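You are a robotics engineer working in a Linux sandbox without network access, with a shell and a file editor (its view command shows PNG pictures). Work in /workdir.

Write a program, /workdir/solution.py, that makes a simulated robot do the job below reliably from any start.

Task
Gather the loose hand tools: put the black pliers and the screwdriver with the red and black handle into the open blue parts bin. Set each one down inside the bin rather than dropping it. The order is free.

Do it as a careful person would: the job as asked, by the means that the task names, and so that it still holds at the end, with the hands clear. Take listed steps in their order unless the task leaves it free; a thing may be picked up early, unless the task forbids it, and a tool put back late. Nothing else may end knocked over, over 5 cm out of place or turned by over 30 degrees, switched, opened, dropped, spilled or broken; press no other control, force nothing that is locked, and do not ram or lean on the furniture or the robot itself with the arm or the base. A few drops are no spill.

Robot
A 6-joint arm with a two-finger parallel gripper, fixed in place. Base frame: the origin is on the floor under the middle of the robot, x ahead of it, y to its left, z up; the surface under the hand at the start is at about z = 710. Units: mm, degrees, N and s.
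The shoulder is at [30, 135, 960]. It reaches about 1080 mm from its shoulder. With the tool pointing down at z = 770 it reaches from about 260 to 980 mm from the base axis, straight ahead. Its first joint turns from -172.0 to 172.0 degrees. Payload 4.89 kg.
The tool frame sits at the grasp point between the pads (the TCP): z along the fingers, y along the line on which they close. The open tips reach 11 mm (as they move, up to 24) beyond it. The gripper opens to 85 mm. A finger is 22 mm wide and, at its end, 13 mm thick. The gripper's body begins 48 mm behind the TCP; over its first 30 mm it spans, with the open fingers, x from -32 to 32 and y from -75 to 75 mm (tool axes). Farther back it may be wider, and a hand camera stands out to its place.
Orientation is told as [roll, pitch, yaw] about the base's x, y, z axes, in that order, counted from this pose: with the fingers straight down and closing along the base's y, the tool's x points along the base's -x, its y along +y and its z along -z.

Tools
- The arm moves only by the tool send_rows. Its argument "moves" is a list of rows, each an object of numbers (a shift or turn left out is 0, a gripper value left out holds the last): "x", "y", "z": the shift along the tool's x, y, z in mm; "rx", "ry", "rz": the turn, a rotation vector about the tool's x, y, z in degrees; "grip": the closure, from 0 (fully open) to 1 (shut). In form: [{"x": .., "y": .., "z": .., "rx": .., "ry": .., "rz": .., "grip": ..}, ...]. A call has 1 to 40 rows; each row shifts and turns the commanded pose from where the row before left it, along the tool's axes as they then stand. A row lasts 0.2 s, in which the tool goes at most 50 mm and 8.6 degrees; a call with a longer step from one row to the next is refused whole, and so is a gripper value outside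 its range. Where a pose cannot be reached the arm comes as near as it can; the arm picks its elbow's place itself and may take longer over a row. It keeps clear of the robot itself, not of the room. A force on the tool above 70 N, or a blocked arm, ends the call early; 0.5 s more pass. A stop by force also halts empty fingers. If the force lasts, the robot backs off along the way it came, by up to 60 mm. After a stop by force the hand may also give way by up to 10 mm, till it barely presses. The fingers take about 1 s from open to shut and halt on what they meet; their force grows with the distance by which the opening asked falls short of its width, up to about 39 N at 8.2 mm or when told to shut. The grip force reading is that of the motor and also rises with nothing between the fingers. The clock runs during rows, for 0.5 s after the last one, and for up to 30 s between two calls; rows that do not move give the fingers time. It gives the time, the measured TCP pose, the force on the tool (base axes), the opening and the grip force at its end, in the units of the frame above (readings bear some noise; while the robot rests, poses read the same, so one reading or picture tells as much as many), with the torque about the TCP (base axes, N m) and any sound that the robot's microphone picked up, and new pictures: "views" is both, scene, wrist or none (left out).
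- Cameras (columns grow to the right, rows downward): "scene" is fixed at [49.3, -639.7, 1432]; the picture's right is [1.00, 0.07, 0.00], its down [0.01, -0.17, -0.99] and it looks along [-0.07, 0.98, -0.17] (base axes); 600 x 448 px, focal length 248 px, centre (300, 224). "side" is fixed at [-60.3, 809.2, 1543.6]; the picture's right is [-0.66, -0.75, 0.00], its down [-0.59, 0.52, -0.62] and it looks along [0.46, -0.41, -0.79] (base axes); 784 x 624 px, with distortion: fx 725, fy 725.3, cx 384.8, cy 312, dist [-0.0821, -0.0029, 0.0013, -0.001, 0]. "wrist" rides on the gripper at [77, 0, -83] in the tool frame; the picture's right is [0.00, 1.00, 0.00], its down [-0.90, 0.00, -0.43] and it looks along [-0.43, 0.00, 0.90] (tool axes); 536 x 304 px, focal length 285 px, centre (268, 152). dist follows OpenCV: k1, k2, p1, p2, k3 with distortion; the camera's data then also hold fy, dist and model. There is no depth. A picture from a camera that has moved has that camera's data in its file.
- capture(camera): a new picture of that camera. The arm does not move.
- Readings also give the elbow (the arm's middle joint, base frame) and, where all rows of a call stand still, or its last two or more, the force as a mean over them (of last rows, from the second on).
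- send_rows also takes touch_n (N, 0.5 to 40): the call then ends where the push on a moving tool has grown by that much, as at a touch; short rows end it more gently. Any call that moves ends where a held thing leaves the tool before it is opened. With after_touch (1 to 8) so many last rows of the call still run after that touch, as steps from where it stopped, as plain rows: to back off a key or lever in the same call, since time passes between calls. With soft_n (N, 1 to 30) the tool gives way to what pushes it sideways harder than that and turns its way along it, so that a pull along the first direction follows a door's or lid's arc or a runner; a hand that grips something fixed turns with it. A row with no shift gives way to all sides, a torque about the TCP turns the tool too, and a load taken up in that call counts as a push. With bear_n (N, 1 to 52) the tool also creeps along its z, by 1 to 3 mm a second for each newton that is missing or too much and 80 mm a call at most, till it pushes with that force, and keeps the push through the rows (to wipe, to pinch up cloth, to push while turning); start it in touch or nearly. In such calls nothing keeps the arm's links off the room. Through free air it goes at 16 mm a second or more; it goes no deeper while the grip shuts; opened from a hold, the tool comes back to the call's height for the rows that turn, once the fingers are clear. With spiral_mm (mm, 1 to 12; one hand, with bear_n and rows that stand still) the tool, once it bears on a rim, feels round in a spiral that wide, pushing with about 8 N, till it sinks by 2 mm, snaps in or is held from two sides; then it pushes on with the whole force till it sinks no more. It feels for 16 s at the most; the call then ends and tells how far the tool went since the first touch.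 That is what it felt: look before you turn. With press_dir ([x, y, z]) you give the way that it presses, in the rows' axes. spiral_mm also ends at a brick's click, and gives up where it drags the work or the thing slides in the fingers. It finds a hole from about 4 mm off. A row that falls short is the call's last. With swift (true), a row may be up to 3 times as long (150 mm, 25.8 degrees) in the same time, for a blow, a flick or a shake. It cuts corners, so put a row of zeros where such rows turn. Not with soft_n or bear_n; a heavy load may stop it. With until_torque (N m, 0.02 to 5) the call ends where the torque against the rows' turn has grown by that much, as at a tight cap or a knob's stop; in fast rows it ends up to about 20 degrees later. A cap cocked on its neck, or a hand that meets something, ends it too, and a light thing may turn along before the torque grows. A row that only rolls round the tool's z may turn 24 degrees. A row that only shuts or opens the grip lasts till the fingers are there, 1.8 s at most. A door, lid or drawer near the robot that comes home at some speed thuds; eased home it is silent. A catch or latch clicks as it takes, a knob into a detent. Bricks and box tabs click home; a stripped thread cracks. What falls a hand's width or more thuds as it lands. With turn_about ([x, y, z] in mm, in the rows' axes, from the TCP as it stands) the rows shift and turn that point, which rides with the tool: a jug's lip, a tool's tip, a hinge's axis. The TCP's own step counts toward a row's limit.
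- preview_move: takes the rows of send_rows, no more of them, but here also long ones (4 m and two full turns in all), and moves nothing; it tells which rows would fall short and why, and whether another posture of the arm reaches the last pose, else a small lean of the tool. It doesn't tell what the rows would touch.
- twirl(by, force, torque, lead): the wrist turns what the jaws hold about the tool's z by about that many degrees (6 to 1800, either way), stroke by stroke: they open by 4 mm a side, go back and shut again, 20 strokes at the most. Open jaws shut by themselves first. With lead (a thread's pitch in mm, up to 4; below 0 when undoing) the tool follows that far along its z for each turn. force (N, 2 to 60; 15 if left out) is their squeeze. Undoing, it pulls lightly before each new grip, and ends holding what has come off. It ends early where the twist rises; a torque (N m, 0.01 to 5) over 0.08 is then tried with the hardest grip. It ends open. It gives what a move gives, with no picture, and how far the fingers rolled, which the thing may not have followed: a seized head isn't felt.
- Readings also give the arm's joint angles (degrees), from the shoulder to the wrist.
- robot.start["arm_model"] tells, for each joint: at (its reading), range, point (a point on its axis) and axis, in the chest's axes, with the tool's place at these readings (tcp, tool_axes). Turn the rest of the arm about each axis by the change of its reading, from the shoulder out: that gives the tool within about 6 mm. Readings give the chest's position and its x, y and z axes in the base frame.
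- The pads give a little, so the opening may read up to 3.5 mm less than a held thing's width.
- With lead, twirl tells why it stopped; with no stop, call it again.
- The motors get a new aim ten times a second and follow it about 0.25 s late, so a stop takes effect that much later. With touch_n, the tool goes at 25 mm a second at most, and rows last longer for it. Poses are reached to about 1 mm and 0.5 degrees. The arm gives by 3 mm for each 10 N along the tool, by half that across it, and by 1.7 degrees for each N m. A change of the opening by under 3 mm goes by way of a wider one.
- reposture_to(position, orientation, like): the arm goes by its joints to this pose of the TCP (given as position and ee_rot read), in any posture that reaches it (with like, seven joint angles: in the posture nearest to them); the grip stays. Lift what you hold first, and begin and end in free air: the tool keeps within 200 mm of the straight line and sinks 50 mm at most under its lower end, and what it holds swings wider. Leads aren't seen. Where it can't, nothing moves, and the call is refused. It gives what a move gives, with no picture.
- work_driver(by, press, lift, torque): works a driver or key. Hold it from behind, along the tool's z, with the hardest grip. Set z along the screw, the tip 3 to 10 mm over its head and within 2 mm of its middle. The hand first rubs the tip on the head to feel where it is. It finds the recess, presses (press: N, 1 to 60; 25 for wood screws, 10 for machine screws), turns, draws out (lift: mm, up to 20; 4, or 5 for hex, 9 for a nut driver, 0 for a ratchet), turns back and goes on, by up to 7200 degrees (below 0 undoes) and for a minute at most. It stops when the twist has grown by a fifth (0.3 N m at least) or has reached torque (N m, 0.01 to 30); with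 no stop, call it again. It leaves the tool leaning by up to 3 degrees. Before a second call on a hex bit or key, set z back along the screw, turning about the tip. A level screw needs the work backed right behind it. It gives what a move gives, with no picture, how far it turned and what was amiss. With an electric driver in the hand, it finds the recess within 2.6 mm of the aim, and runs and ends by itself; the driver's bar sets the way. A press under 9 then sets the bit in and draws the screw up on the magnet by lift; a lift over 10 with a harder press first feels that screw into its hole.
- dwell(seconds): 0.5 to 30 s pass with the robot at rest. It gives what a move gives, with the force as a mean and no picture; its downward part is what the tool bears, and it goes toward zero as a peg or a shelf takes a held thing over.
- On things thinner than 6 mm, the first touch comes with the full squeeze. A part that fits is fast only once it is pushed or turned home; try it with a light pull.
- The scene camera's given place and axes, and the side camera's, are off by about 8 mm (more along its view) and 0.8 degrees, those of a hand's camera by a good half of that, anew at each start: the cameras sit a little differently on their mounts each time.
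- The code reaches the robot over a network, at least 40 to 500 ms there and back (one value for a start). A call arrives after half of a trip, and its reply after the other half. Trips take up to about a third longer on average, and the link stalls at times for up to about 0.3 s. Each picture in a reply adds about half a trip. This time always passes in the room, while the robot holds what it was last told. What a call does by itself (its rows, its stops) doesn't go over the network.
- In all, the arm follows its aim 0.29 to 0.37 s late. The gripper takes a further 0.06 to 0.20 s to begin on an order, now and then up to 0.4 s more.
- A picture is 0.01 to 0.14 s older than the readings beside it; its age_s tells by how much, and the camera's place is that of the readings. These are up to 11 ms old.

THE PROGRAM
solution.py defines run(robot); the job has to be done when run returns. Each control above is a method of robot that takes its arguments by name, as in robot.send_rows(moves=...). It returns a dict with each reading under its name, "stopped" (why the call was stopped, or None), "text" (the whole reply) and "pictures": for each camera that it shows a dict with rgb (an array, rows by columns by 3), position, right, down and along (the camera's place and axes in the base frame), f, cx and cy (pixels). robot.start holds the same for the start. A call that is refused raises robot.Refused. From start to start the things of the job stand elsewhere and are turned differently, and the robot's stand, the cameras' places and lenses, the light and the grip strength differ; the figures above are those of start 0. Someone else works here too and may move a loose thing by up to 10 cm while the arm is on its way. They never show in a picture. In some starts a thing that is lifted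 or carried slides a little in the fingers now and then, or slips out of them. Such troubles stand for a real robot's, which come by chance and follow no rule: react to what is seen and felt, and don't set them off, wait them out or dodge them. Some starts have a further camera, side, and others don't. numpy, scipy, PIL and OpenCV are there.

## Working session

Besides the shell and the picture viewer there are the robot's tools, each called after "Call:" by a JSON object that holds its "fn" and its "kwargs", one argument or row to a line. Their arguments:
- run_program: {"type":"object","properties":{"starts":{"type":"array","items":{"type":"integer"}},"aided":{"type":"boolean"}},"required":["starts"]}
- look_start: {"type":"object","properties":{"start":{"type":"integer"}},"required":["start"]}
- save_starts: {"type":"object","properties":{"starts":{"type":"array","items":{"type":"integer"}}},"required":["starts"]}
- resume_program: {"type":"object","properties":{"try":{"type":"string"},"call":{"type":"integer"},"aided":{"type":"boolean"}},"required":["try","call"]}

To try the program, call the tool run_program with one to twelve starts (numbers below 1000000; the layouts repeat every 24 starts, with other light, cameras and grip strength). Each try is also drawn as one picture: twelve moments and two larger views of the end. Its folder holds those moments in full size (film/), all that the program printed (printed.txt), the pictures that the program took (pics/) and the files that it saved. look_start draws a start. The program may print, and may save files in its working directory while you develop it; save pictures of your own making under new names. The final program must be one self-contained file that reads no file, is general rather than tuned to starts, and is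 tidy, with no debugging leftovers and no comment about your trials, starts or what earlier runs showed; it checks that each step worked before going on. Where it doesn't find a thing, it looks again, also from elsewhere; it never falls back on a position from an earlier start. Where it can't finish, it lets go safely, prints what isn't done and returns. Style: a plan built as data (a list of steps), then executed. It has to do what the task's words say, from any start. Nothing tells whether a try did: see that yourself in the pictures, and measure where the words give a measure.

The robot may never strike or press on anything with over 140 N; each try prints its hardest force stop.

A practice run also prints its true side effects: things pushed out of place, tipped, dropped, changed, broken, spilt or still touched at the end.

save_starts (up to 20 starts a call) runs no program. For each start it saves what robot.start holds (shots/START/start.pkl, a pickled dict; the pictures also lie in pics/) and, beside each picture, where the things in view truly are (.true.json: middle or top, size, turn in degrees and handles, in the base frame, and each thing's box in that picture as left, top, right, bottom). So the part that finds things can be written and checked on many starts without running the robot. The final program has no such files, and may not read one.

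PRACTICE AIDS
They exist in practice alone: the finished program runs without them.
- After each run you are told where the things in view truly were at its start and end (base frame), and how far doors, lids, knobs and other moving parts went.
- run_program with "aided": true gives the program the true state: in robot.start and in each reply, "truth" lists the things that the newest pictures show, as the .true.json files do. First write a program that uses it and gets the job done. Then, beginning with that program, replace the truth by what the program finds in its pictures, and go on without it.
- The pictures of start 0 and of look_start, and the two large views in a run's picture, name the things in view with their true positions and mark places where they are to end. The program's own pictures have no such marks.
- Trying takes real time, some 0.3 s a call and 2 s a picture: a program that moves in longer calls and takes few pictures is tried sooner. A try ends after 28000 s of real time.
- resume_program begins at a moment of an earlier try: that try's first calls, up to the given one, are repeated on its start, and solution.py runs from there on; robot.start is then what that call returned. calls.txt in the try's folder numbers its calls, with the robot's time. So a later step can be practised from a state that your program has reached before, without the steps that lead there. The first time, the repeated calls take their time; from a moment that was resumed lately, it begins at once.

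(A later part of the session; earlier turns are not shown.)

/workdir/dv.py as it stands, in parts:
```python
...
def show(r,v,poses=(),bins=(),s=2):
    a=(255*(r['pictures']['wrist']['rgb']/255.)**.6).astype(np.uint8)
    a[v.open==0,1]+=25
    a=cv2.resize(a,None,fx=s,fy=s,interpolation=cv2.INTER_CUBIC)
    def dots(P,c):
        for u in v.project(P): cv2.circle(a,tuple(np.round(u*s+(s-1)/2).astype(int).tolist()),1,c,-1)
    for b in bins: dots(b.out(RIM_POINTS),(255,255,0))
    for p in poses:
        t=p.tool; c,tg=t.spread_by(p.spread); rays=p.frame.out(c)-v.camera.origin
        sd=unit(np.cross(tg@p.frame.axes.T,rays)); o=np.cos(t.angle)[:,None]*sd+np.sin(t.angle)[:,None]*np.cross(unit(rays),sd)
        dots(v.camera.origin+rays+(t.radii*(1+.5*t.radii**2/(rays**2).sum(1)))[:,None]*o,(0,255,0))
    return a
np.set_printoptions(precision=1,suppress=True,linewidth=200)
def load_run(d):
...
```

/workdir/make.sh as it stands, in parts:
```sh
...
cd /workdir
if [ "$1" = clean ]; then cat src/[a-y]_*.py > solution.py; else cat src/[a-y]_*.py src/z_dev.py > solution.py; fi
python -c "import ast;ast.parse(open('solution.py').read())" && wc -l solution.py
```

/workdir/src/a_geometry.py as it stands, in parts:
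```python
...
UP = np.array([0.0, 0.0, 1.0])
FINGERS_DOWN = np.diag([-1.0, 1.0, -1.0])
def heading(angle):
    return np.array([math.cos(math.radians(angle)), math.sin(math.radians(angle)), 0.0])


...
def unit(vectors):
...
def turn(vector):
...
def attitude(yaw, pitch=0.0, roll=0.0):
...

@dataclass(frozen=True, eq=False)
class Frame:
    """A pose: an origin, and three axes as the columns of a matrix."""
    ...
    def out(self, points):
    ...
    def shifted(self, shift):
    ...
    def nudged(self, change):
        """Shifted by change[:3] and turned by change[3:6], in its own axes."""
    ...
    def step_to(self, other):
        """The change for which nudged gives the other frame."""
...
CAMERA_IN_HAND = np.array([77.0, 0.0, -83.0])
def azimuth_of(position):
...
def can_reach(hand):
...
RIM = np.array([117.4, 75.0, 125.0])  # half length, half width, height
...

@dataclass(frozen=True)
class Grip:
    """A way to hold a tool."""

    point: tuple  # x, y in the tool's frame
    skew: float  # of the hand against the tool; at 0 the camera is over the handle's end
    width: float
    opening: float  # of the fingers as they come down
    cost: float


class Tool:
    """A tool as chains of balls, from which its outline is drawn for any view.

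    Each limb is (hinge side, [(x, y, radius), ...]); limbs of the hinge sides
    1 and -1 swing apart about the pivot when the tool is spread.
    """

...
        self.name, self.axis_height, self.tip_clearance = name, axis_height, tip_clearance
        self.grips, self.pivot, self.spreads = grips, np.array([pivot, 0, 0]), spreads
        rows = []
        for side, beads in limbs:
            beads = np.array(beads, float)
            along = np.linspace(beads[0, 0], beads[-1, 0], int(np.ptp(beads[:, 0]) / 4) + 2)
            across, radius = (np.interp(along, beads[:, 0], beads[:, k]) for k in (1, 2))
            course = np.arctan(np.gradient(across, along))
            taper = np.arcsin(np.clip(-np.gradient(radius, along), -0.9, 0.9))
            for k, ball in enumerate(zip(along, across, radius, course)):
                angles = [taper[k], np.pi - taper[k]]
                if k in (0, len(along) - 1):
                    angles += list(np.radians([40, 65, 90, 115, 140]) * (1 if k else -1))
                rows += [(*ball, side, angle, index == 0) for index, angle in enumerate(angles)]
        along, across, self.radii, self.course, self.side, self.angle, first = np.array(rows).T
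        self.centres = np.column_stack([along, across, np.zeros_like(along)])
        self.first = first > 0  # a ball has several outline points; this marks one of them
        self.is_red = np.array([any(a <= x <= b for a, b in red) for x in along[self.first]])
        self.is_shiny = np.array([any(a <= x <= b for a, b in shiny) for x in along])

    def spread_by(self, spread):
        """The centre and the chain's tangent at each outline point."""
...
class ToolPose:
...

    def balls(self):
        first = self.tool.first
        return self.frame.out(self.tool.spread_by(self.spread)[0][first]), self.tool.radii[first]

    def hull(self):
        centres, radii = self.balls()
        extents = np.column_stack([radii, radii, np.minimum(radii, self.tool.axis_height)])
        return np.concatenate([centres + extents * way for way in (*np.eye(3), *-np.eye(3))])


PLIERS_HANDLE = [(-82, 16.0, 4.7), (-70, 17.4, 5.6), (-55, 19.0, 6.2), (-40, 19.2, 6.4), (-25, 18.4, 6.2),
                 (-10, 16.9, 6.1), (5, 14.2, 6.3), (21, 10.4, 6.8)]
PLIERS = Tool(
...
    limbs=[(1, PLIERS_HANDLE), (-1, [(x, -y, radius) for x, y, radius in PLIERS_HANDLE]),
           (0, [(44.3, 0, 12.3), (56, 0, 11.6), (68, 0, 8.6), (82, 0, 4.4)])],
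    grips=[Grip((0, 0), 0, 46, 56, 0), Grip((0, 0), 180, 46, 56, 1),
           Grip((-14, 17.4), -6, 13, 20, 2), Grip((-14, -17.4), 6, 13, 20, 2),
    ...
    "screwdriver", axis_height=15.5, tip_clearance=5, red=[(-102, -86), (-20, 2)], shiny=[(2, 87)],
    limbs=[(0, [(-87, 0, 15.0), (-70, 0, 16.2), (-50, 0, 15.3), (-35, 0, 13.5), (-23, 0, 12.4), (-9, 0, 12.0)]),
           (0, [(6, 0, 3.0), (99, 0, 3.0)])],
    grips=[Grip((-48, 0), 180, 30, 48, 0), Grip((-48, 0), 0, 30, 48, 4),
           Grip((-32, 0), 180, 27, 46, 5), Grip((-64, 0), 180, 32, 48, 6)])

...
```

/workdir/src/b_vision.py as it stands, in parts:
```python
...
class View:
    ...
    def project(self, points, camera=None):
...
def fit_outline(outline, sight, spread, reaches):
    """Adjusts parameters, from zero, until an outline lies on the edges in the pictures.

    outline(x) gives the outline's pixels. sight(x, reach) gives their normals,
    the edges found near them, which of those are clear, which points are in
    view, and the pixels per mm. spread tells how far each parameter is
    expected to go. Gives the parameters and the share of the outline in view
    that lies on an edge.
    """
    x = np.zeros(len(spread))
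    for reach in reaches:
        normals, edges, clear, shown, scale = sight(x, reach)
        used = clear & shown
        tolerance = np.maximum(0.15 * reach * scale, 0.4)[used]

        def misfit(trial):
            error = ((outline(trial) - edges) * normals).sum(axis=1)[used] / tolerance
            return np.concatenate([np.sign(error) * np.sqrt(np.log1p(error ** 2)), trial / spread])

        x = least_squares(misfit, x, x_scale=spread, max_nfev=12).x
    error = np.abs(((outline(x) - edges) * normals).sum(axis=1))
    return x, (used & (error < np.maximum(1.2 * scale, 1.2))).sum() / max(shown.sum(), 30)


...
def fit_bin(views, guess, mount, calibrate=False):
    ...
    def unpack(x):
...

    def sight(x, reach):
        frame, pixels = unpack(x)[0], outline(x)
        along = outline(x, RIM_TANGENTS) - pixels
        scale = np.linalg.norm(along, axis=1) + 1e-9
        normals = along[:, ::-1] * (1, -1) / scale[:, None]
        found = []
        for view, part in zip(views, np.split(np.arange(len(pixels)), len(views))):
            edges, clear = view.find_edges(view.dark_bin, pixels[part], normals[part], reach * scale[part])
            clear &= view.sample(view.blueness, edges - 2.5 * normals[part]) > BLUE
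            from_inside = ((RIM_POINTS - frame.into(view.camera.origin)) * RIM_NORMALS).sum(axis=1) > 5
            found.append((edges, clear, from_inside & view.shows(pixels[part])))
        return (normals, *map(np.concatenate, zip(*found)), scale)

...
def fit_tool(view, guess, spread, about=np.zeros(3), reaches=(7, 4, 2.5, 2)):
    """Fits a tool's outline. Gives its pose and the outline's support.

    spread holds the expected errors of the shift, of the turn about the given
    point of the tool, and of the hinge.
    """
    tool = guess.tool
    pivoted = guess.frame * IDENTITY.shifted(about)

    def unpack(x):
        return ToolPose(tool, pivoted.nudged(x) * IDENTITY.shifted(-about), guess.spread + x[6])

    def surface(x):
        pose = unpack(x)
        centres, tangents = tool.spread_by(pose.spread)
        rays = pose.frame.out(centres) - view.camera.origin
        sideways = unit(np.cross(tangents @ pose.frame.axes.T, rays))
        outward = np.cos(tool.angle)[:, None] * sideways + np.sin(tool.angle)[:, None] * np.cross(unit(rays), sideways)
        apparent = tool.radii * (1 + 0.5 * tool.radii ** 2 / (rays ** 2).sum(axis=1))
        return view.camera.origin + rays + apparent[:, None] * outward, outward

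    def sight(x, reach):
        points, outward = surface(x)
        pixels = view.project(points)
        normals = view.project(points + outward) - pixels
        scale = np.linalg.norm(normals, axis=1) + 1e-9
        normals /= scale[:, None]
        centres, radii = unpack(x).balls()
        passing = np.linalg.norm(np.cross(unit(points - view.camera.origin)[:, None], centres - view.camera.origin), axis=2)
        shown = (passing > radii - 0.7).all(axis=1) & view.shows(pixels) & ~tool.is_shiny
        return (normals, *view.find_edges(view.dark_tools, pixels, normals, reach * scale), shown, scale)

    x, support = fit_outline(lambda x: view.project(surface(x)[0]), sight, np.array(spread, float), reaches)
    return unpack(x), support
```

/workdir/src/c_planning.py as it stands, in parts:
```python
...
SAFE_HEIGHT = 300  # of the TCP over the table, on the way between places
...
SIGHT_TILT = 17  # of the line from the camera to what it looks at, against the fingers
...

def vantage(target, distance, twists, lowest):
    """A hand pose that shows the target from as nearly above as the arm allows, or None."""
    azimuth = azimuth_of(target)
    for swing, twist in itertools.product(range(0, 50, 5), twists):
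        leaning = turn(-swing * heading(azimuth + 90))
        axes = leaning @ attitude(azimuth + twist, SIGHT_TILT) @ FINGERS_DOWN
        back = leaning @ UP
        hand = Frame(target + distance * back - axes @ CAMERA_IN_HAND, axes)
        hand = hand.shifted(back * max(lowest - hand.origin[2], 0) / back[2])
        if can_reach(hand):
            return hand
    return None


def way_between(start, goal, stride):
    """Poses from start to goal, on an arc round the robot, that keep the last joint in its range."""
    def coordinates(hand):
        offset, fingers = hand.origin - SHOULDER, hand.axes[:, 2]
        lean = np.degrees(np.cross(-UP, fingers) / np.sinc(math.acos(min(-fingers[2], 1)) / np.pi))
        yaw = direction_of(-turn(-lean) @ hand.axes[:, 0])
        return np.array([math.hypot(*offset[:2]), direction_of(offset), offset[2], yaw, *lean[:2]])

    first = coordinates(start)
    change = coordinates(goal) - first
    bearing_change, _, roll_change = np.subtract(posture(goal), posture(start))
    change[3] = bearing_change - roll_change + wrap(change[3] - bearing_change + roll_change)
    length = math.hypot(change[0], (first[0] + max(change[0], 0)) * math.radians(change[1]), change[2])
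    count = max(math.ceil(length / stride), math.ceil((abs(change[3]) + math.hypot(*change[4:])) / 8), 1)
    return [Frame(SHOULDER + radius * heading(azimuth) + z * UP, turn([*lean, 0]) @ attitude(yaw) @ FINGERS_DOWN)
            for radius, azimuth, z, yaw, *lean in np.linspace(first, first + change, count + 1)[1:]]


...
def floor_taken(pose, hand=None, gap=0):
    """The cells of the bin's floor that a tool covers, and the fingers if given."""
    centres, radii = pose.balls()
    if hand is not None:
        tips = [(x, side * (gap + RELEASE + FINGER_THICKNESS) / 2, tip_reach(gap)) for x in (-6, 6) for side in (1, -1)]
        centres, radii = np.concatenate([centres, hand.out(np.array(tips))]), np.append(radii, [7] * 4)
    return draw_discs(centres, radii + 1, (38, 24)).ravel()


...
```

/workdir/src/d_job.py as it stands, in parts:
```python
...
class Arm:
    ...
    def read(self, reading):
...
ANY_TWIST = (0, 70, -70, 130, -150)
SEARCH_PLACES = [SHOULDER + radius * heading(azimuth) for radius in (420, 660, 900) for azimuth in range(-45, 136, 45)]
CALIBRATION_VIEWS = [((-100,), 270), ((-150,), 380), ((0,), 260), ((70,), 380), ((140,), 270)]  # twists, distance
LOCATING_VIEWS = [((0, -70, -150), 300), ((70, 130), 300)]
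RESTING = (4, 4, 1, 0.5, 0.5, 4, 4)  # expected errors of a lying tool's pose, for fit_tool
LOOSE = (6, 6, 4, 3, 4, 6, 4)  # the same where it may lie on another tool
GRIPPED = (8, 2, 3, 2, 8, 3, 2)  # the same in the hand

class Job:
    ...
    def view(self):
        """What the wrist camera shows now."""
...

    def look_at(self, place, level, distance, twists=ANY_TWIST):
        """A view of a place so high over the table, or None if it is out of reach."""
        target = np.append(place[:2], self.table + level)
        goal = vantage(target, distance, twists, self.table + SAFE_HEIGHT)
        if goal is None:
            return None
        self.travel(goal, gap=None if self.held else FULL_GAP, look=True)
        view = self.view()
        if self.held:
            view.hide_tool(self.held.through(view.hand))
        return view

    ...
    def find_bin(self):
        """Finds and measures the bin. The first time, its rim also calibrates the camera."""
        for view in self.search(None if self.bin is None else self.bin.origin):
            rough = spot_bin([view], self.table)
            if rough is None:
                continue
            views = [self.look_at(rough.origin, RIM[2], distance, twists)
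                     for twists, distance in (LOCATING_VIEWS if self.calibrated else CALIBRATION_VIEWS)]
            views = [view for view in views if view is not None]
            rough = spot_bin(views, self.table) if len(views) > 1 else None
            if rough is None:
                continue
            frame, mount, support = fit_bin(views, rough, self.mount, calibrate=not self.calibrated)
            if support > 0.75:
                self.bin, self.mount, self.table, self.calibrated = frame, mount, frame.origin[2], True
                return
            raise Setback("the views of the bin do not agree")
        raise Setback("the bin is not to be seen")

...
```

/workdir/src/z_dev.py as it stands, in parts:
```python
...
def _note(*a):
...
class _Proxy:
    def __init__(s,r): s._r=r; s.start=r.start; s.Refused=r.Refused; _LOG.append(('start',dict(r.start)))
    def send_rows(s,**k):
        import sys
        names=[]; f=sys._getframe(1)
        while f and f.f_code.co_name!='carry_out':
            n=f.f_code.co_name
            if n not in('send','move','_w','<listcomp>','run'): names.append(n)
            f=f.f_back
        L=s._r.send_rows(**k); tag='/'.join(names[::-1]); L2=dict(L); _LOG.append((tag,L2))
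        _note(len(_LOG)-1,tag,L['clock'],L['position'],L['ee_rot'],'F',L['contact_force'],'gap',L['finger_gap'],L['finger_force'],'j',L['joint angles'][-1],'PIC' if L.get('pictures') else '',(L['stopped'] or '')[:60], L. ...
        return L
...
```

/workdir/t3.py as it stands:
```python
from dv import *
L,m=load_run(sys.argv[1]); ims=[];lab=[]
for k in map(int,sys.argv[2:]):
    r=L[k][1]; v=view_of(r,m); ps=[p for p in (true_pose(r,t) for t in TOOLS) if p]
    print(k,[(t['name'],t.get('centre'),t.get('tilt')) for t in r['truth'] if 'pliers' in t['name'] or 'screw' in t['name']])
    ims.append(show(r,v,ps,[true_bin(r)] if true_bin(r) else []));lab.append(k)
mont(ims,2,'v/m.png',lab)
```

View /workdir/v/m.png

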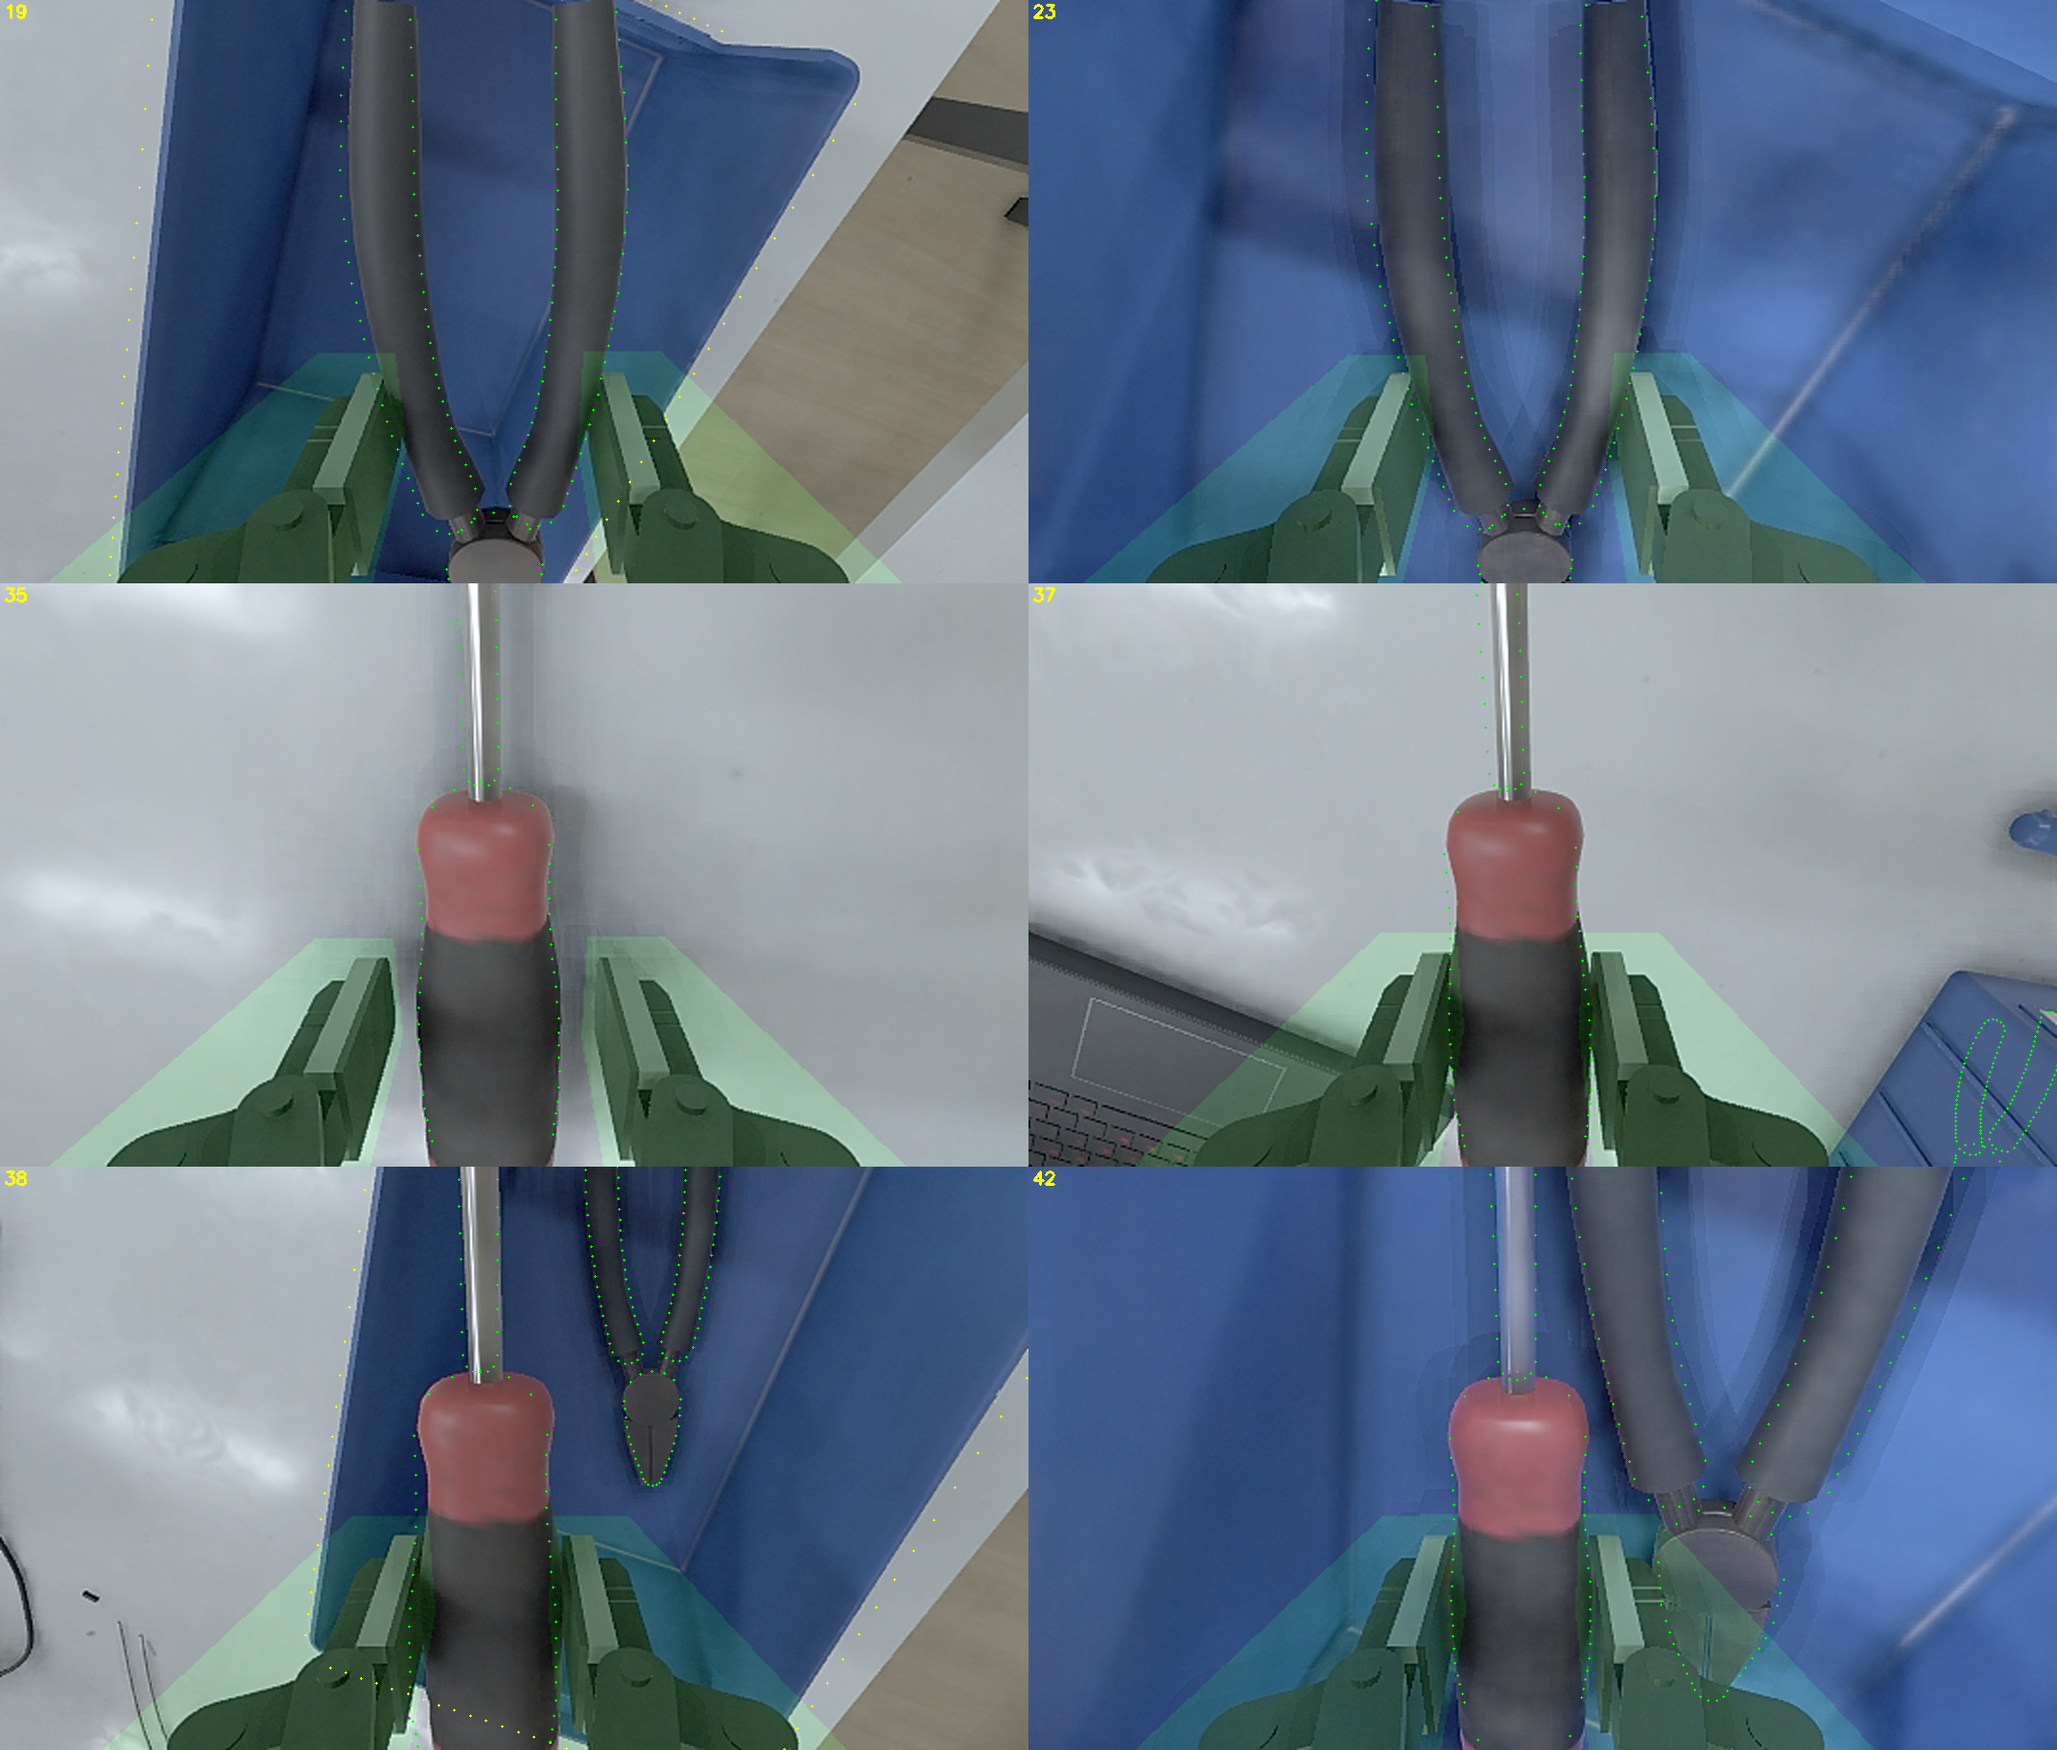

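```bash
cd /workdir
python - <<'E'
s=open('src/a_geometry.py').read()
a=s.index("class Tool:"); b=s.index("@dataclass(frozen=True, eq=False)\nclass ToolPose")
s=s[:a]+'''@dataclass(frozen=True)
class Limb:
    """A rod of round section, given by (x, y, radius) from end to end."""

    sections: list
    rounding: float  # the radius of the edge at its ends
    side: int = 0  # limbs of the sides 1 and -1 swing apart about the tool's pivot


class Tool:
    """A tool's shape, kept as points from which its outline is drawn for any view."""

    def __init__(self, name, axis_height, tip_clearance, limbs, grips, red=(), shiny=(), pivot=0.0, spreads=(0,)):
        self.name, self.axis_height, self.tip_clearance = name, axis_height, tip_clearance
        self.grips, self.pivot, self.spreads = grips, np.array([pivot, 0, 0]), spreads
        rows = []
        for limb in limbs:
            sections = np.array(limb.sections, float)
            first, last = sections[[0, -1], 0]
            along = np.linspace(first + limb.rounding, last - limb.rounding, int((last - first) / 3))
            across, radius = (np.interp(along, sections[:, 0], sections[:, k]) for k in (1, 2))
            course, taper = np.arctan(np.gradient(across, along)), np.arctan(-np.gradient(radius, along))
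            ball = np.minimum(radius, np.minimum(along - first, last - along))
            for k, section in enumerate(zip(along, across, radius, ball, course)):
                angles = [taper[k], np.pi - taper[k]]
                if k in (0, len(along) - 1):
                    angles += list(np.radians([20, 40, 60, 80, 100, 120, 140, 160]) * (1 if k else -1))
                rows += [(*section, limb.rounding, limb.side, angle, angle == taper[k]) for angle in angles]
        along, across, self.radii, ball, self.course, self.rounding, self.side, self.angle, once = np.array(rows).T
        self.centres = np.column_stack([along, across, np.zeros_like(along)])
        self.once = once > 0  # a section has several outline points; this marks one of them
        self.ball_radii = ball[self.once]
        self.is_red = np.array([any(a <= x <= b for a, b in red) for x in along[self.once]])
        self.is_shiny = np.array([any(a <= x <= b for a, b in shiny) for x in along])

    def spread_by(self, spread):
        """The section's centre and the limb's tangent for each outline point."""
        swing = -self.side * math.radians(spread) / 2
        x, y, z = (self.centres - self.pivot).T
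        cos, sin = np.cos(swing), np.sin(swing)
        centres = self.pivot + np.column_stack([cos * x - sin * y, sin * x + cos * y, z])
        return centres, np.column_stack([np.cos(self.course + swing), np.sin(self.course + swing), z])


'''+s[b:]
s=s.replace('''    def balls(self):
        first = self.tool.first
        return self.frame.out(self.tool.spread_by(self.spread)[0][first]), self.tool.radii[first]
''','''    def balls(self):
        """The centres and radii of balls that fill the tool."""
        return self.frame.out(self.tool.spread_by(self.spread)[0][self.tool.once]), self.tool.ball_radii

    def outline(self, eye):
        """Points on the outline as seen from eye, and their outward normals."""
        tool = self.tool
        centres, tangents = tool.spread_by(self.spread)
        rays, tangents = self.frame.out(centres) - eye, tangents @ self.frame.axes.T
        sideways = unit(np.cross(tangents, rays))
        outward = np.cos(tool.angle)[:, None] * sideways + np.sin(tool.angle)[:, None] * np.cross(unit(rays), sideways)
        radial = unit(outward - (outward * tangents).sum(axis=1, keepdims=True) * tangents)
        reach = tool.rounding[:, None] * outward + (tool.radii - tool.rounding)[:, None] * radial
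        perspective = 1 + 0.5 * tool.radii ** 2 / (rays ** 2).sum(axis=1)
        return eye + rays + perspective[:, None] * reach, outward
''')
a=s.index("PLIERS_HANDLE ="); b=s.index("    grips=[Grip((0, 0), 0, 46")
s=s[:a]+'''PLIERS_HANDLE = [(-86, 15.6, 4.6), (-70, 17.4, 5.6), (-55, 19.0, 6.2), (-40, 19.2, 6.4), (-25, 18.4, 6.2),
                 (-10, 16.9, 6.1), (5, 14.2, 6.3), (27, 9.0, 6.8)]
PLIERS = Tool(
    "pliers", axis_height=7, tip_clearance=1.3, pivot=44.3, spreads=(0, 9, 18, 27),
    limbs=[Limb(PLIERS_HANDLE, 1.5, 1), Limb([(x, -y, radius) for x, y, radius in PLIERS_HANDLE], 1.5, -1),
           Limb([(31, 0, 9.5), (44, 0, 12.3), (56, 0, 11.6), (68, 0, 8.6), (86, 0, 3.4)], 3)],
'''+s[b:]
a=s.index("    limbs=[(0, [(-87"); b=s.index("    grips=[Grip((-48, 0), 180")
s=s[:a]+'''    limbs=[Limb([(-102, 0, 15.6), (-86, 0, 16.0), (-70, 0, 16.2), (-50, 0, 15.3), (-35, 0, 13.5), (-23, 0, 12.2),
                 (-14, 0, 11.6), (-5, 0, 12.1), (2, 0, 12.1)], 6),
           Limb([(2, 0, 3.0), (102, 0, 3.0)], 2.5)],
'''+s[b:]
s=s.replace("Grip((-48, 0), 180, 30, 48, 0), Grip((-48, 0), 0, 30, 48, 4)","Grip((-48, 0), 180, 32, 48, 0), Grip((-48, 0), 0, 32, 48, 4)").replace("180, 27, 46, 5","180, 29, 46, 5").replace("180, 32, 48, 6","180, 33, 48, 6")
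open('src/a_geometry.py','w').write(s)

s=open('src/b_vision.py').read()
a=s.index("    def surface(x):"); b=s.index("    def sight(x, reach):\n        points, outward")
s=s[:a]+s[b:]
s=s.replace("points, outward = surface(x)\n","pose = unpack(x)\n        points, outward = pose.outline(eye)\n").replace("centres, radii = unpack(x).balls()","centres, radii = pose.balls()")
s=s.replace("unit(points - view.camera.origin)[:, None], centres - view.camera.origin)","unit(points - eye)[:, None], centres - eye)")
s=s.replace("    tool = guess.tool\n","    tool, eye = guess.tool, view.camera.origin\n")
s=s.replace("x, support = fit_outline(lambda x: view.project(surface(x)[0]), sight, np.array(spread, float), reaches)","x, support = fit_outline(lambda x: view.project(unpack(x).outline(eye)[0]), sight, np.array(spread, float), reaches)")
s=s.replace("max(shown.sum(), 30)","max(shown.sum(), 20)")
open('src/b_vision.py','w').write(s)

s=open('src/c_planning.py').read()
a=s.index("def vantage("); b=s.index("def way_between")
s=s[:a]+'''def vantage(target, distance, twists, lowest, tilt=0):
    """A hand pose that shows the target from above, or None if the arm reaches none.

    The hand is turned against the arm by one of the twists. The line of sight
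    is tilted as asked, and beyond that only as far as the arm's length needs.
    """
    azimuth = azimuth_of(target)
    for swing, twist in itertools.product(range(0, 50, 5), twists):
        sight = turn(-swing * heading(azimuth + 90)) @ attitude(azimuth + twist, -tilt)
        axes, back = sight @ attitude(0, SIGHT_TILT) @ FINGERS_DOWN, sight @ UP
        hand = Frame(target + distance * back - axes @ CAMERA_IN_HAND, axes)
        hand = hand.shifted(back * max(lowest - hand.origin[2], 0) / back[2])
        if can_reach(hand):
            return hand
    return None


'''+s[b:]
open('src/c_planning.py','w').write(s)

s=open('src/d_job.py').read()
a=s.index("CALIBRATION_VIEWS ="); b=s.index("RESTING =")
s=s[:a]+'''CALIBRATION_VIEWS = [  # distance, twists, tilt
    (280, (-150,), 17), (420, (-130,), -12), (270, (-70,), -14), (330, (0,), 12), (400, (70,), 0), (270, (140,), 17)]
LOCATING_VIEWS = [(300, (0, -70, -150), 0), (300, (70, 130), 0)]
'''+s[b:]
s=s.replace("def look_at(self, place, level, distance, twists=ANY_TWIST):","def look_at(self, place, level, distance, twists=ANY_TWIST, tilt=0):").replace("twists, self.table + SAFE_HEIGHT)","twists, self.table + SAFE_HEIGHT, tilt)")
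s=s.replace('''[self.look_at(rough.origin, RIM[2], distance, twists)
                     for twists, distance in (LOCATING''','''[self.look_at(rough.origin, RIM[2], *way)
                     for way in (LOCATING''')
s=s.replace("GRIPPED = (8, 2, 3, 2, 8, 3, 2)","GRIPPED = (6, 1.5, 1, 1, 6, 2, 2)")
open('src/d_job.py','w').write(s)

s=open('src/z_dev.py').read()
s=s.replace("_LOG.append(('start',dict(r.start)))","_LOG.append(('start',dict(r.start))); s.c=Frame(np.array(r.start['position'],float),FINGERS_DOWN)")
s=s.replace("        _note(len(_LOG)-1,tag,L['clock'],","""        for w in k['moves']: s.c=s.c.nudged([w.get(q,0) for q in ('x','y','z','rx','ry','rz')])
        h=Frame(np.array(L['position'],float),attitude(*L['ee_rot'][::-1])@FINGERS_DOWN)
        if L['stopped']: s.c=Frame(np.array([*s.c.origin[:2],h.origin[2]]),s.c.axes) if 'as was asked' in L['stopped'] else h
        L2['err']=(h.origin-s.c.origin,s.c.step_to(h)[3:])
        _note(len(_LOG)-1,tag,L['clock'],'err',np.round(L2['err'][0],1).tolist(),""")
open('src/z_dev.py','w').write(s)
s=open('dv.py').read()
a=s.index("        t=p.tool; c,tg="); b=s.index("    return a\nnp.set")
s=s[:a]+"        dots(p.outline(v.camera.origin)[0],(0,255,0))\n"+s[b:]
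open('dv.py','w').write(s)
E
./make.sh; python t1.py | tail -32 | cut -c1-120 | head -5; python t3.py runs/007_start0 16 29 31 38 >/dev/null
```

```text
1169 solution.py
[ 43.3 661.2  -1.5] [43.3, 13.6, 0.0, 72.0, 85.4, 89.8, -1.5]
[ 43.  719.9  -2.2] [43.0, 23.4, 0.0, 56.4, 65.0, 90.6, -2.3]
[ 58.  626.3  13.1] [58.1, 24.0, 0.0, 80.0, 103.8, 90.2, 13.2]
[ 60.1 647.5  79.9] [60.0, 27.4, 0.0, 75.3, 102.6, 90.0, 79.9]
[ 59.2 671.1 139.5] [59.1, 31.1, 0.0, 69.7, 101.0, 89.7, 139.4]Traceback (most recent call last):
  File "/workdir/t1.py", line 15, in <module>
    t=time.time();p,sc=spot_tool(v,tool,b.origin[2]);t1=time.time()-t
                  ^^^^
ValueError: too many values to unpack (expected 2)
```

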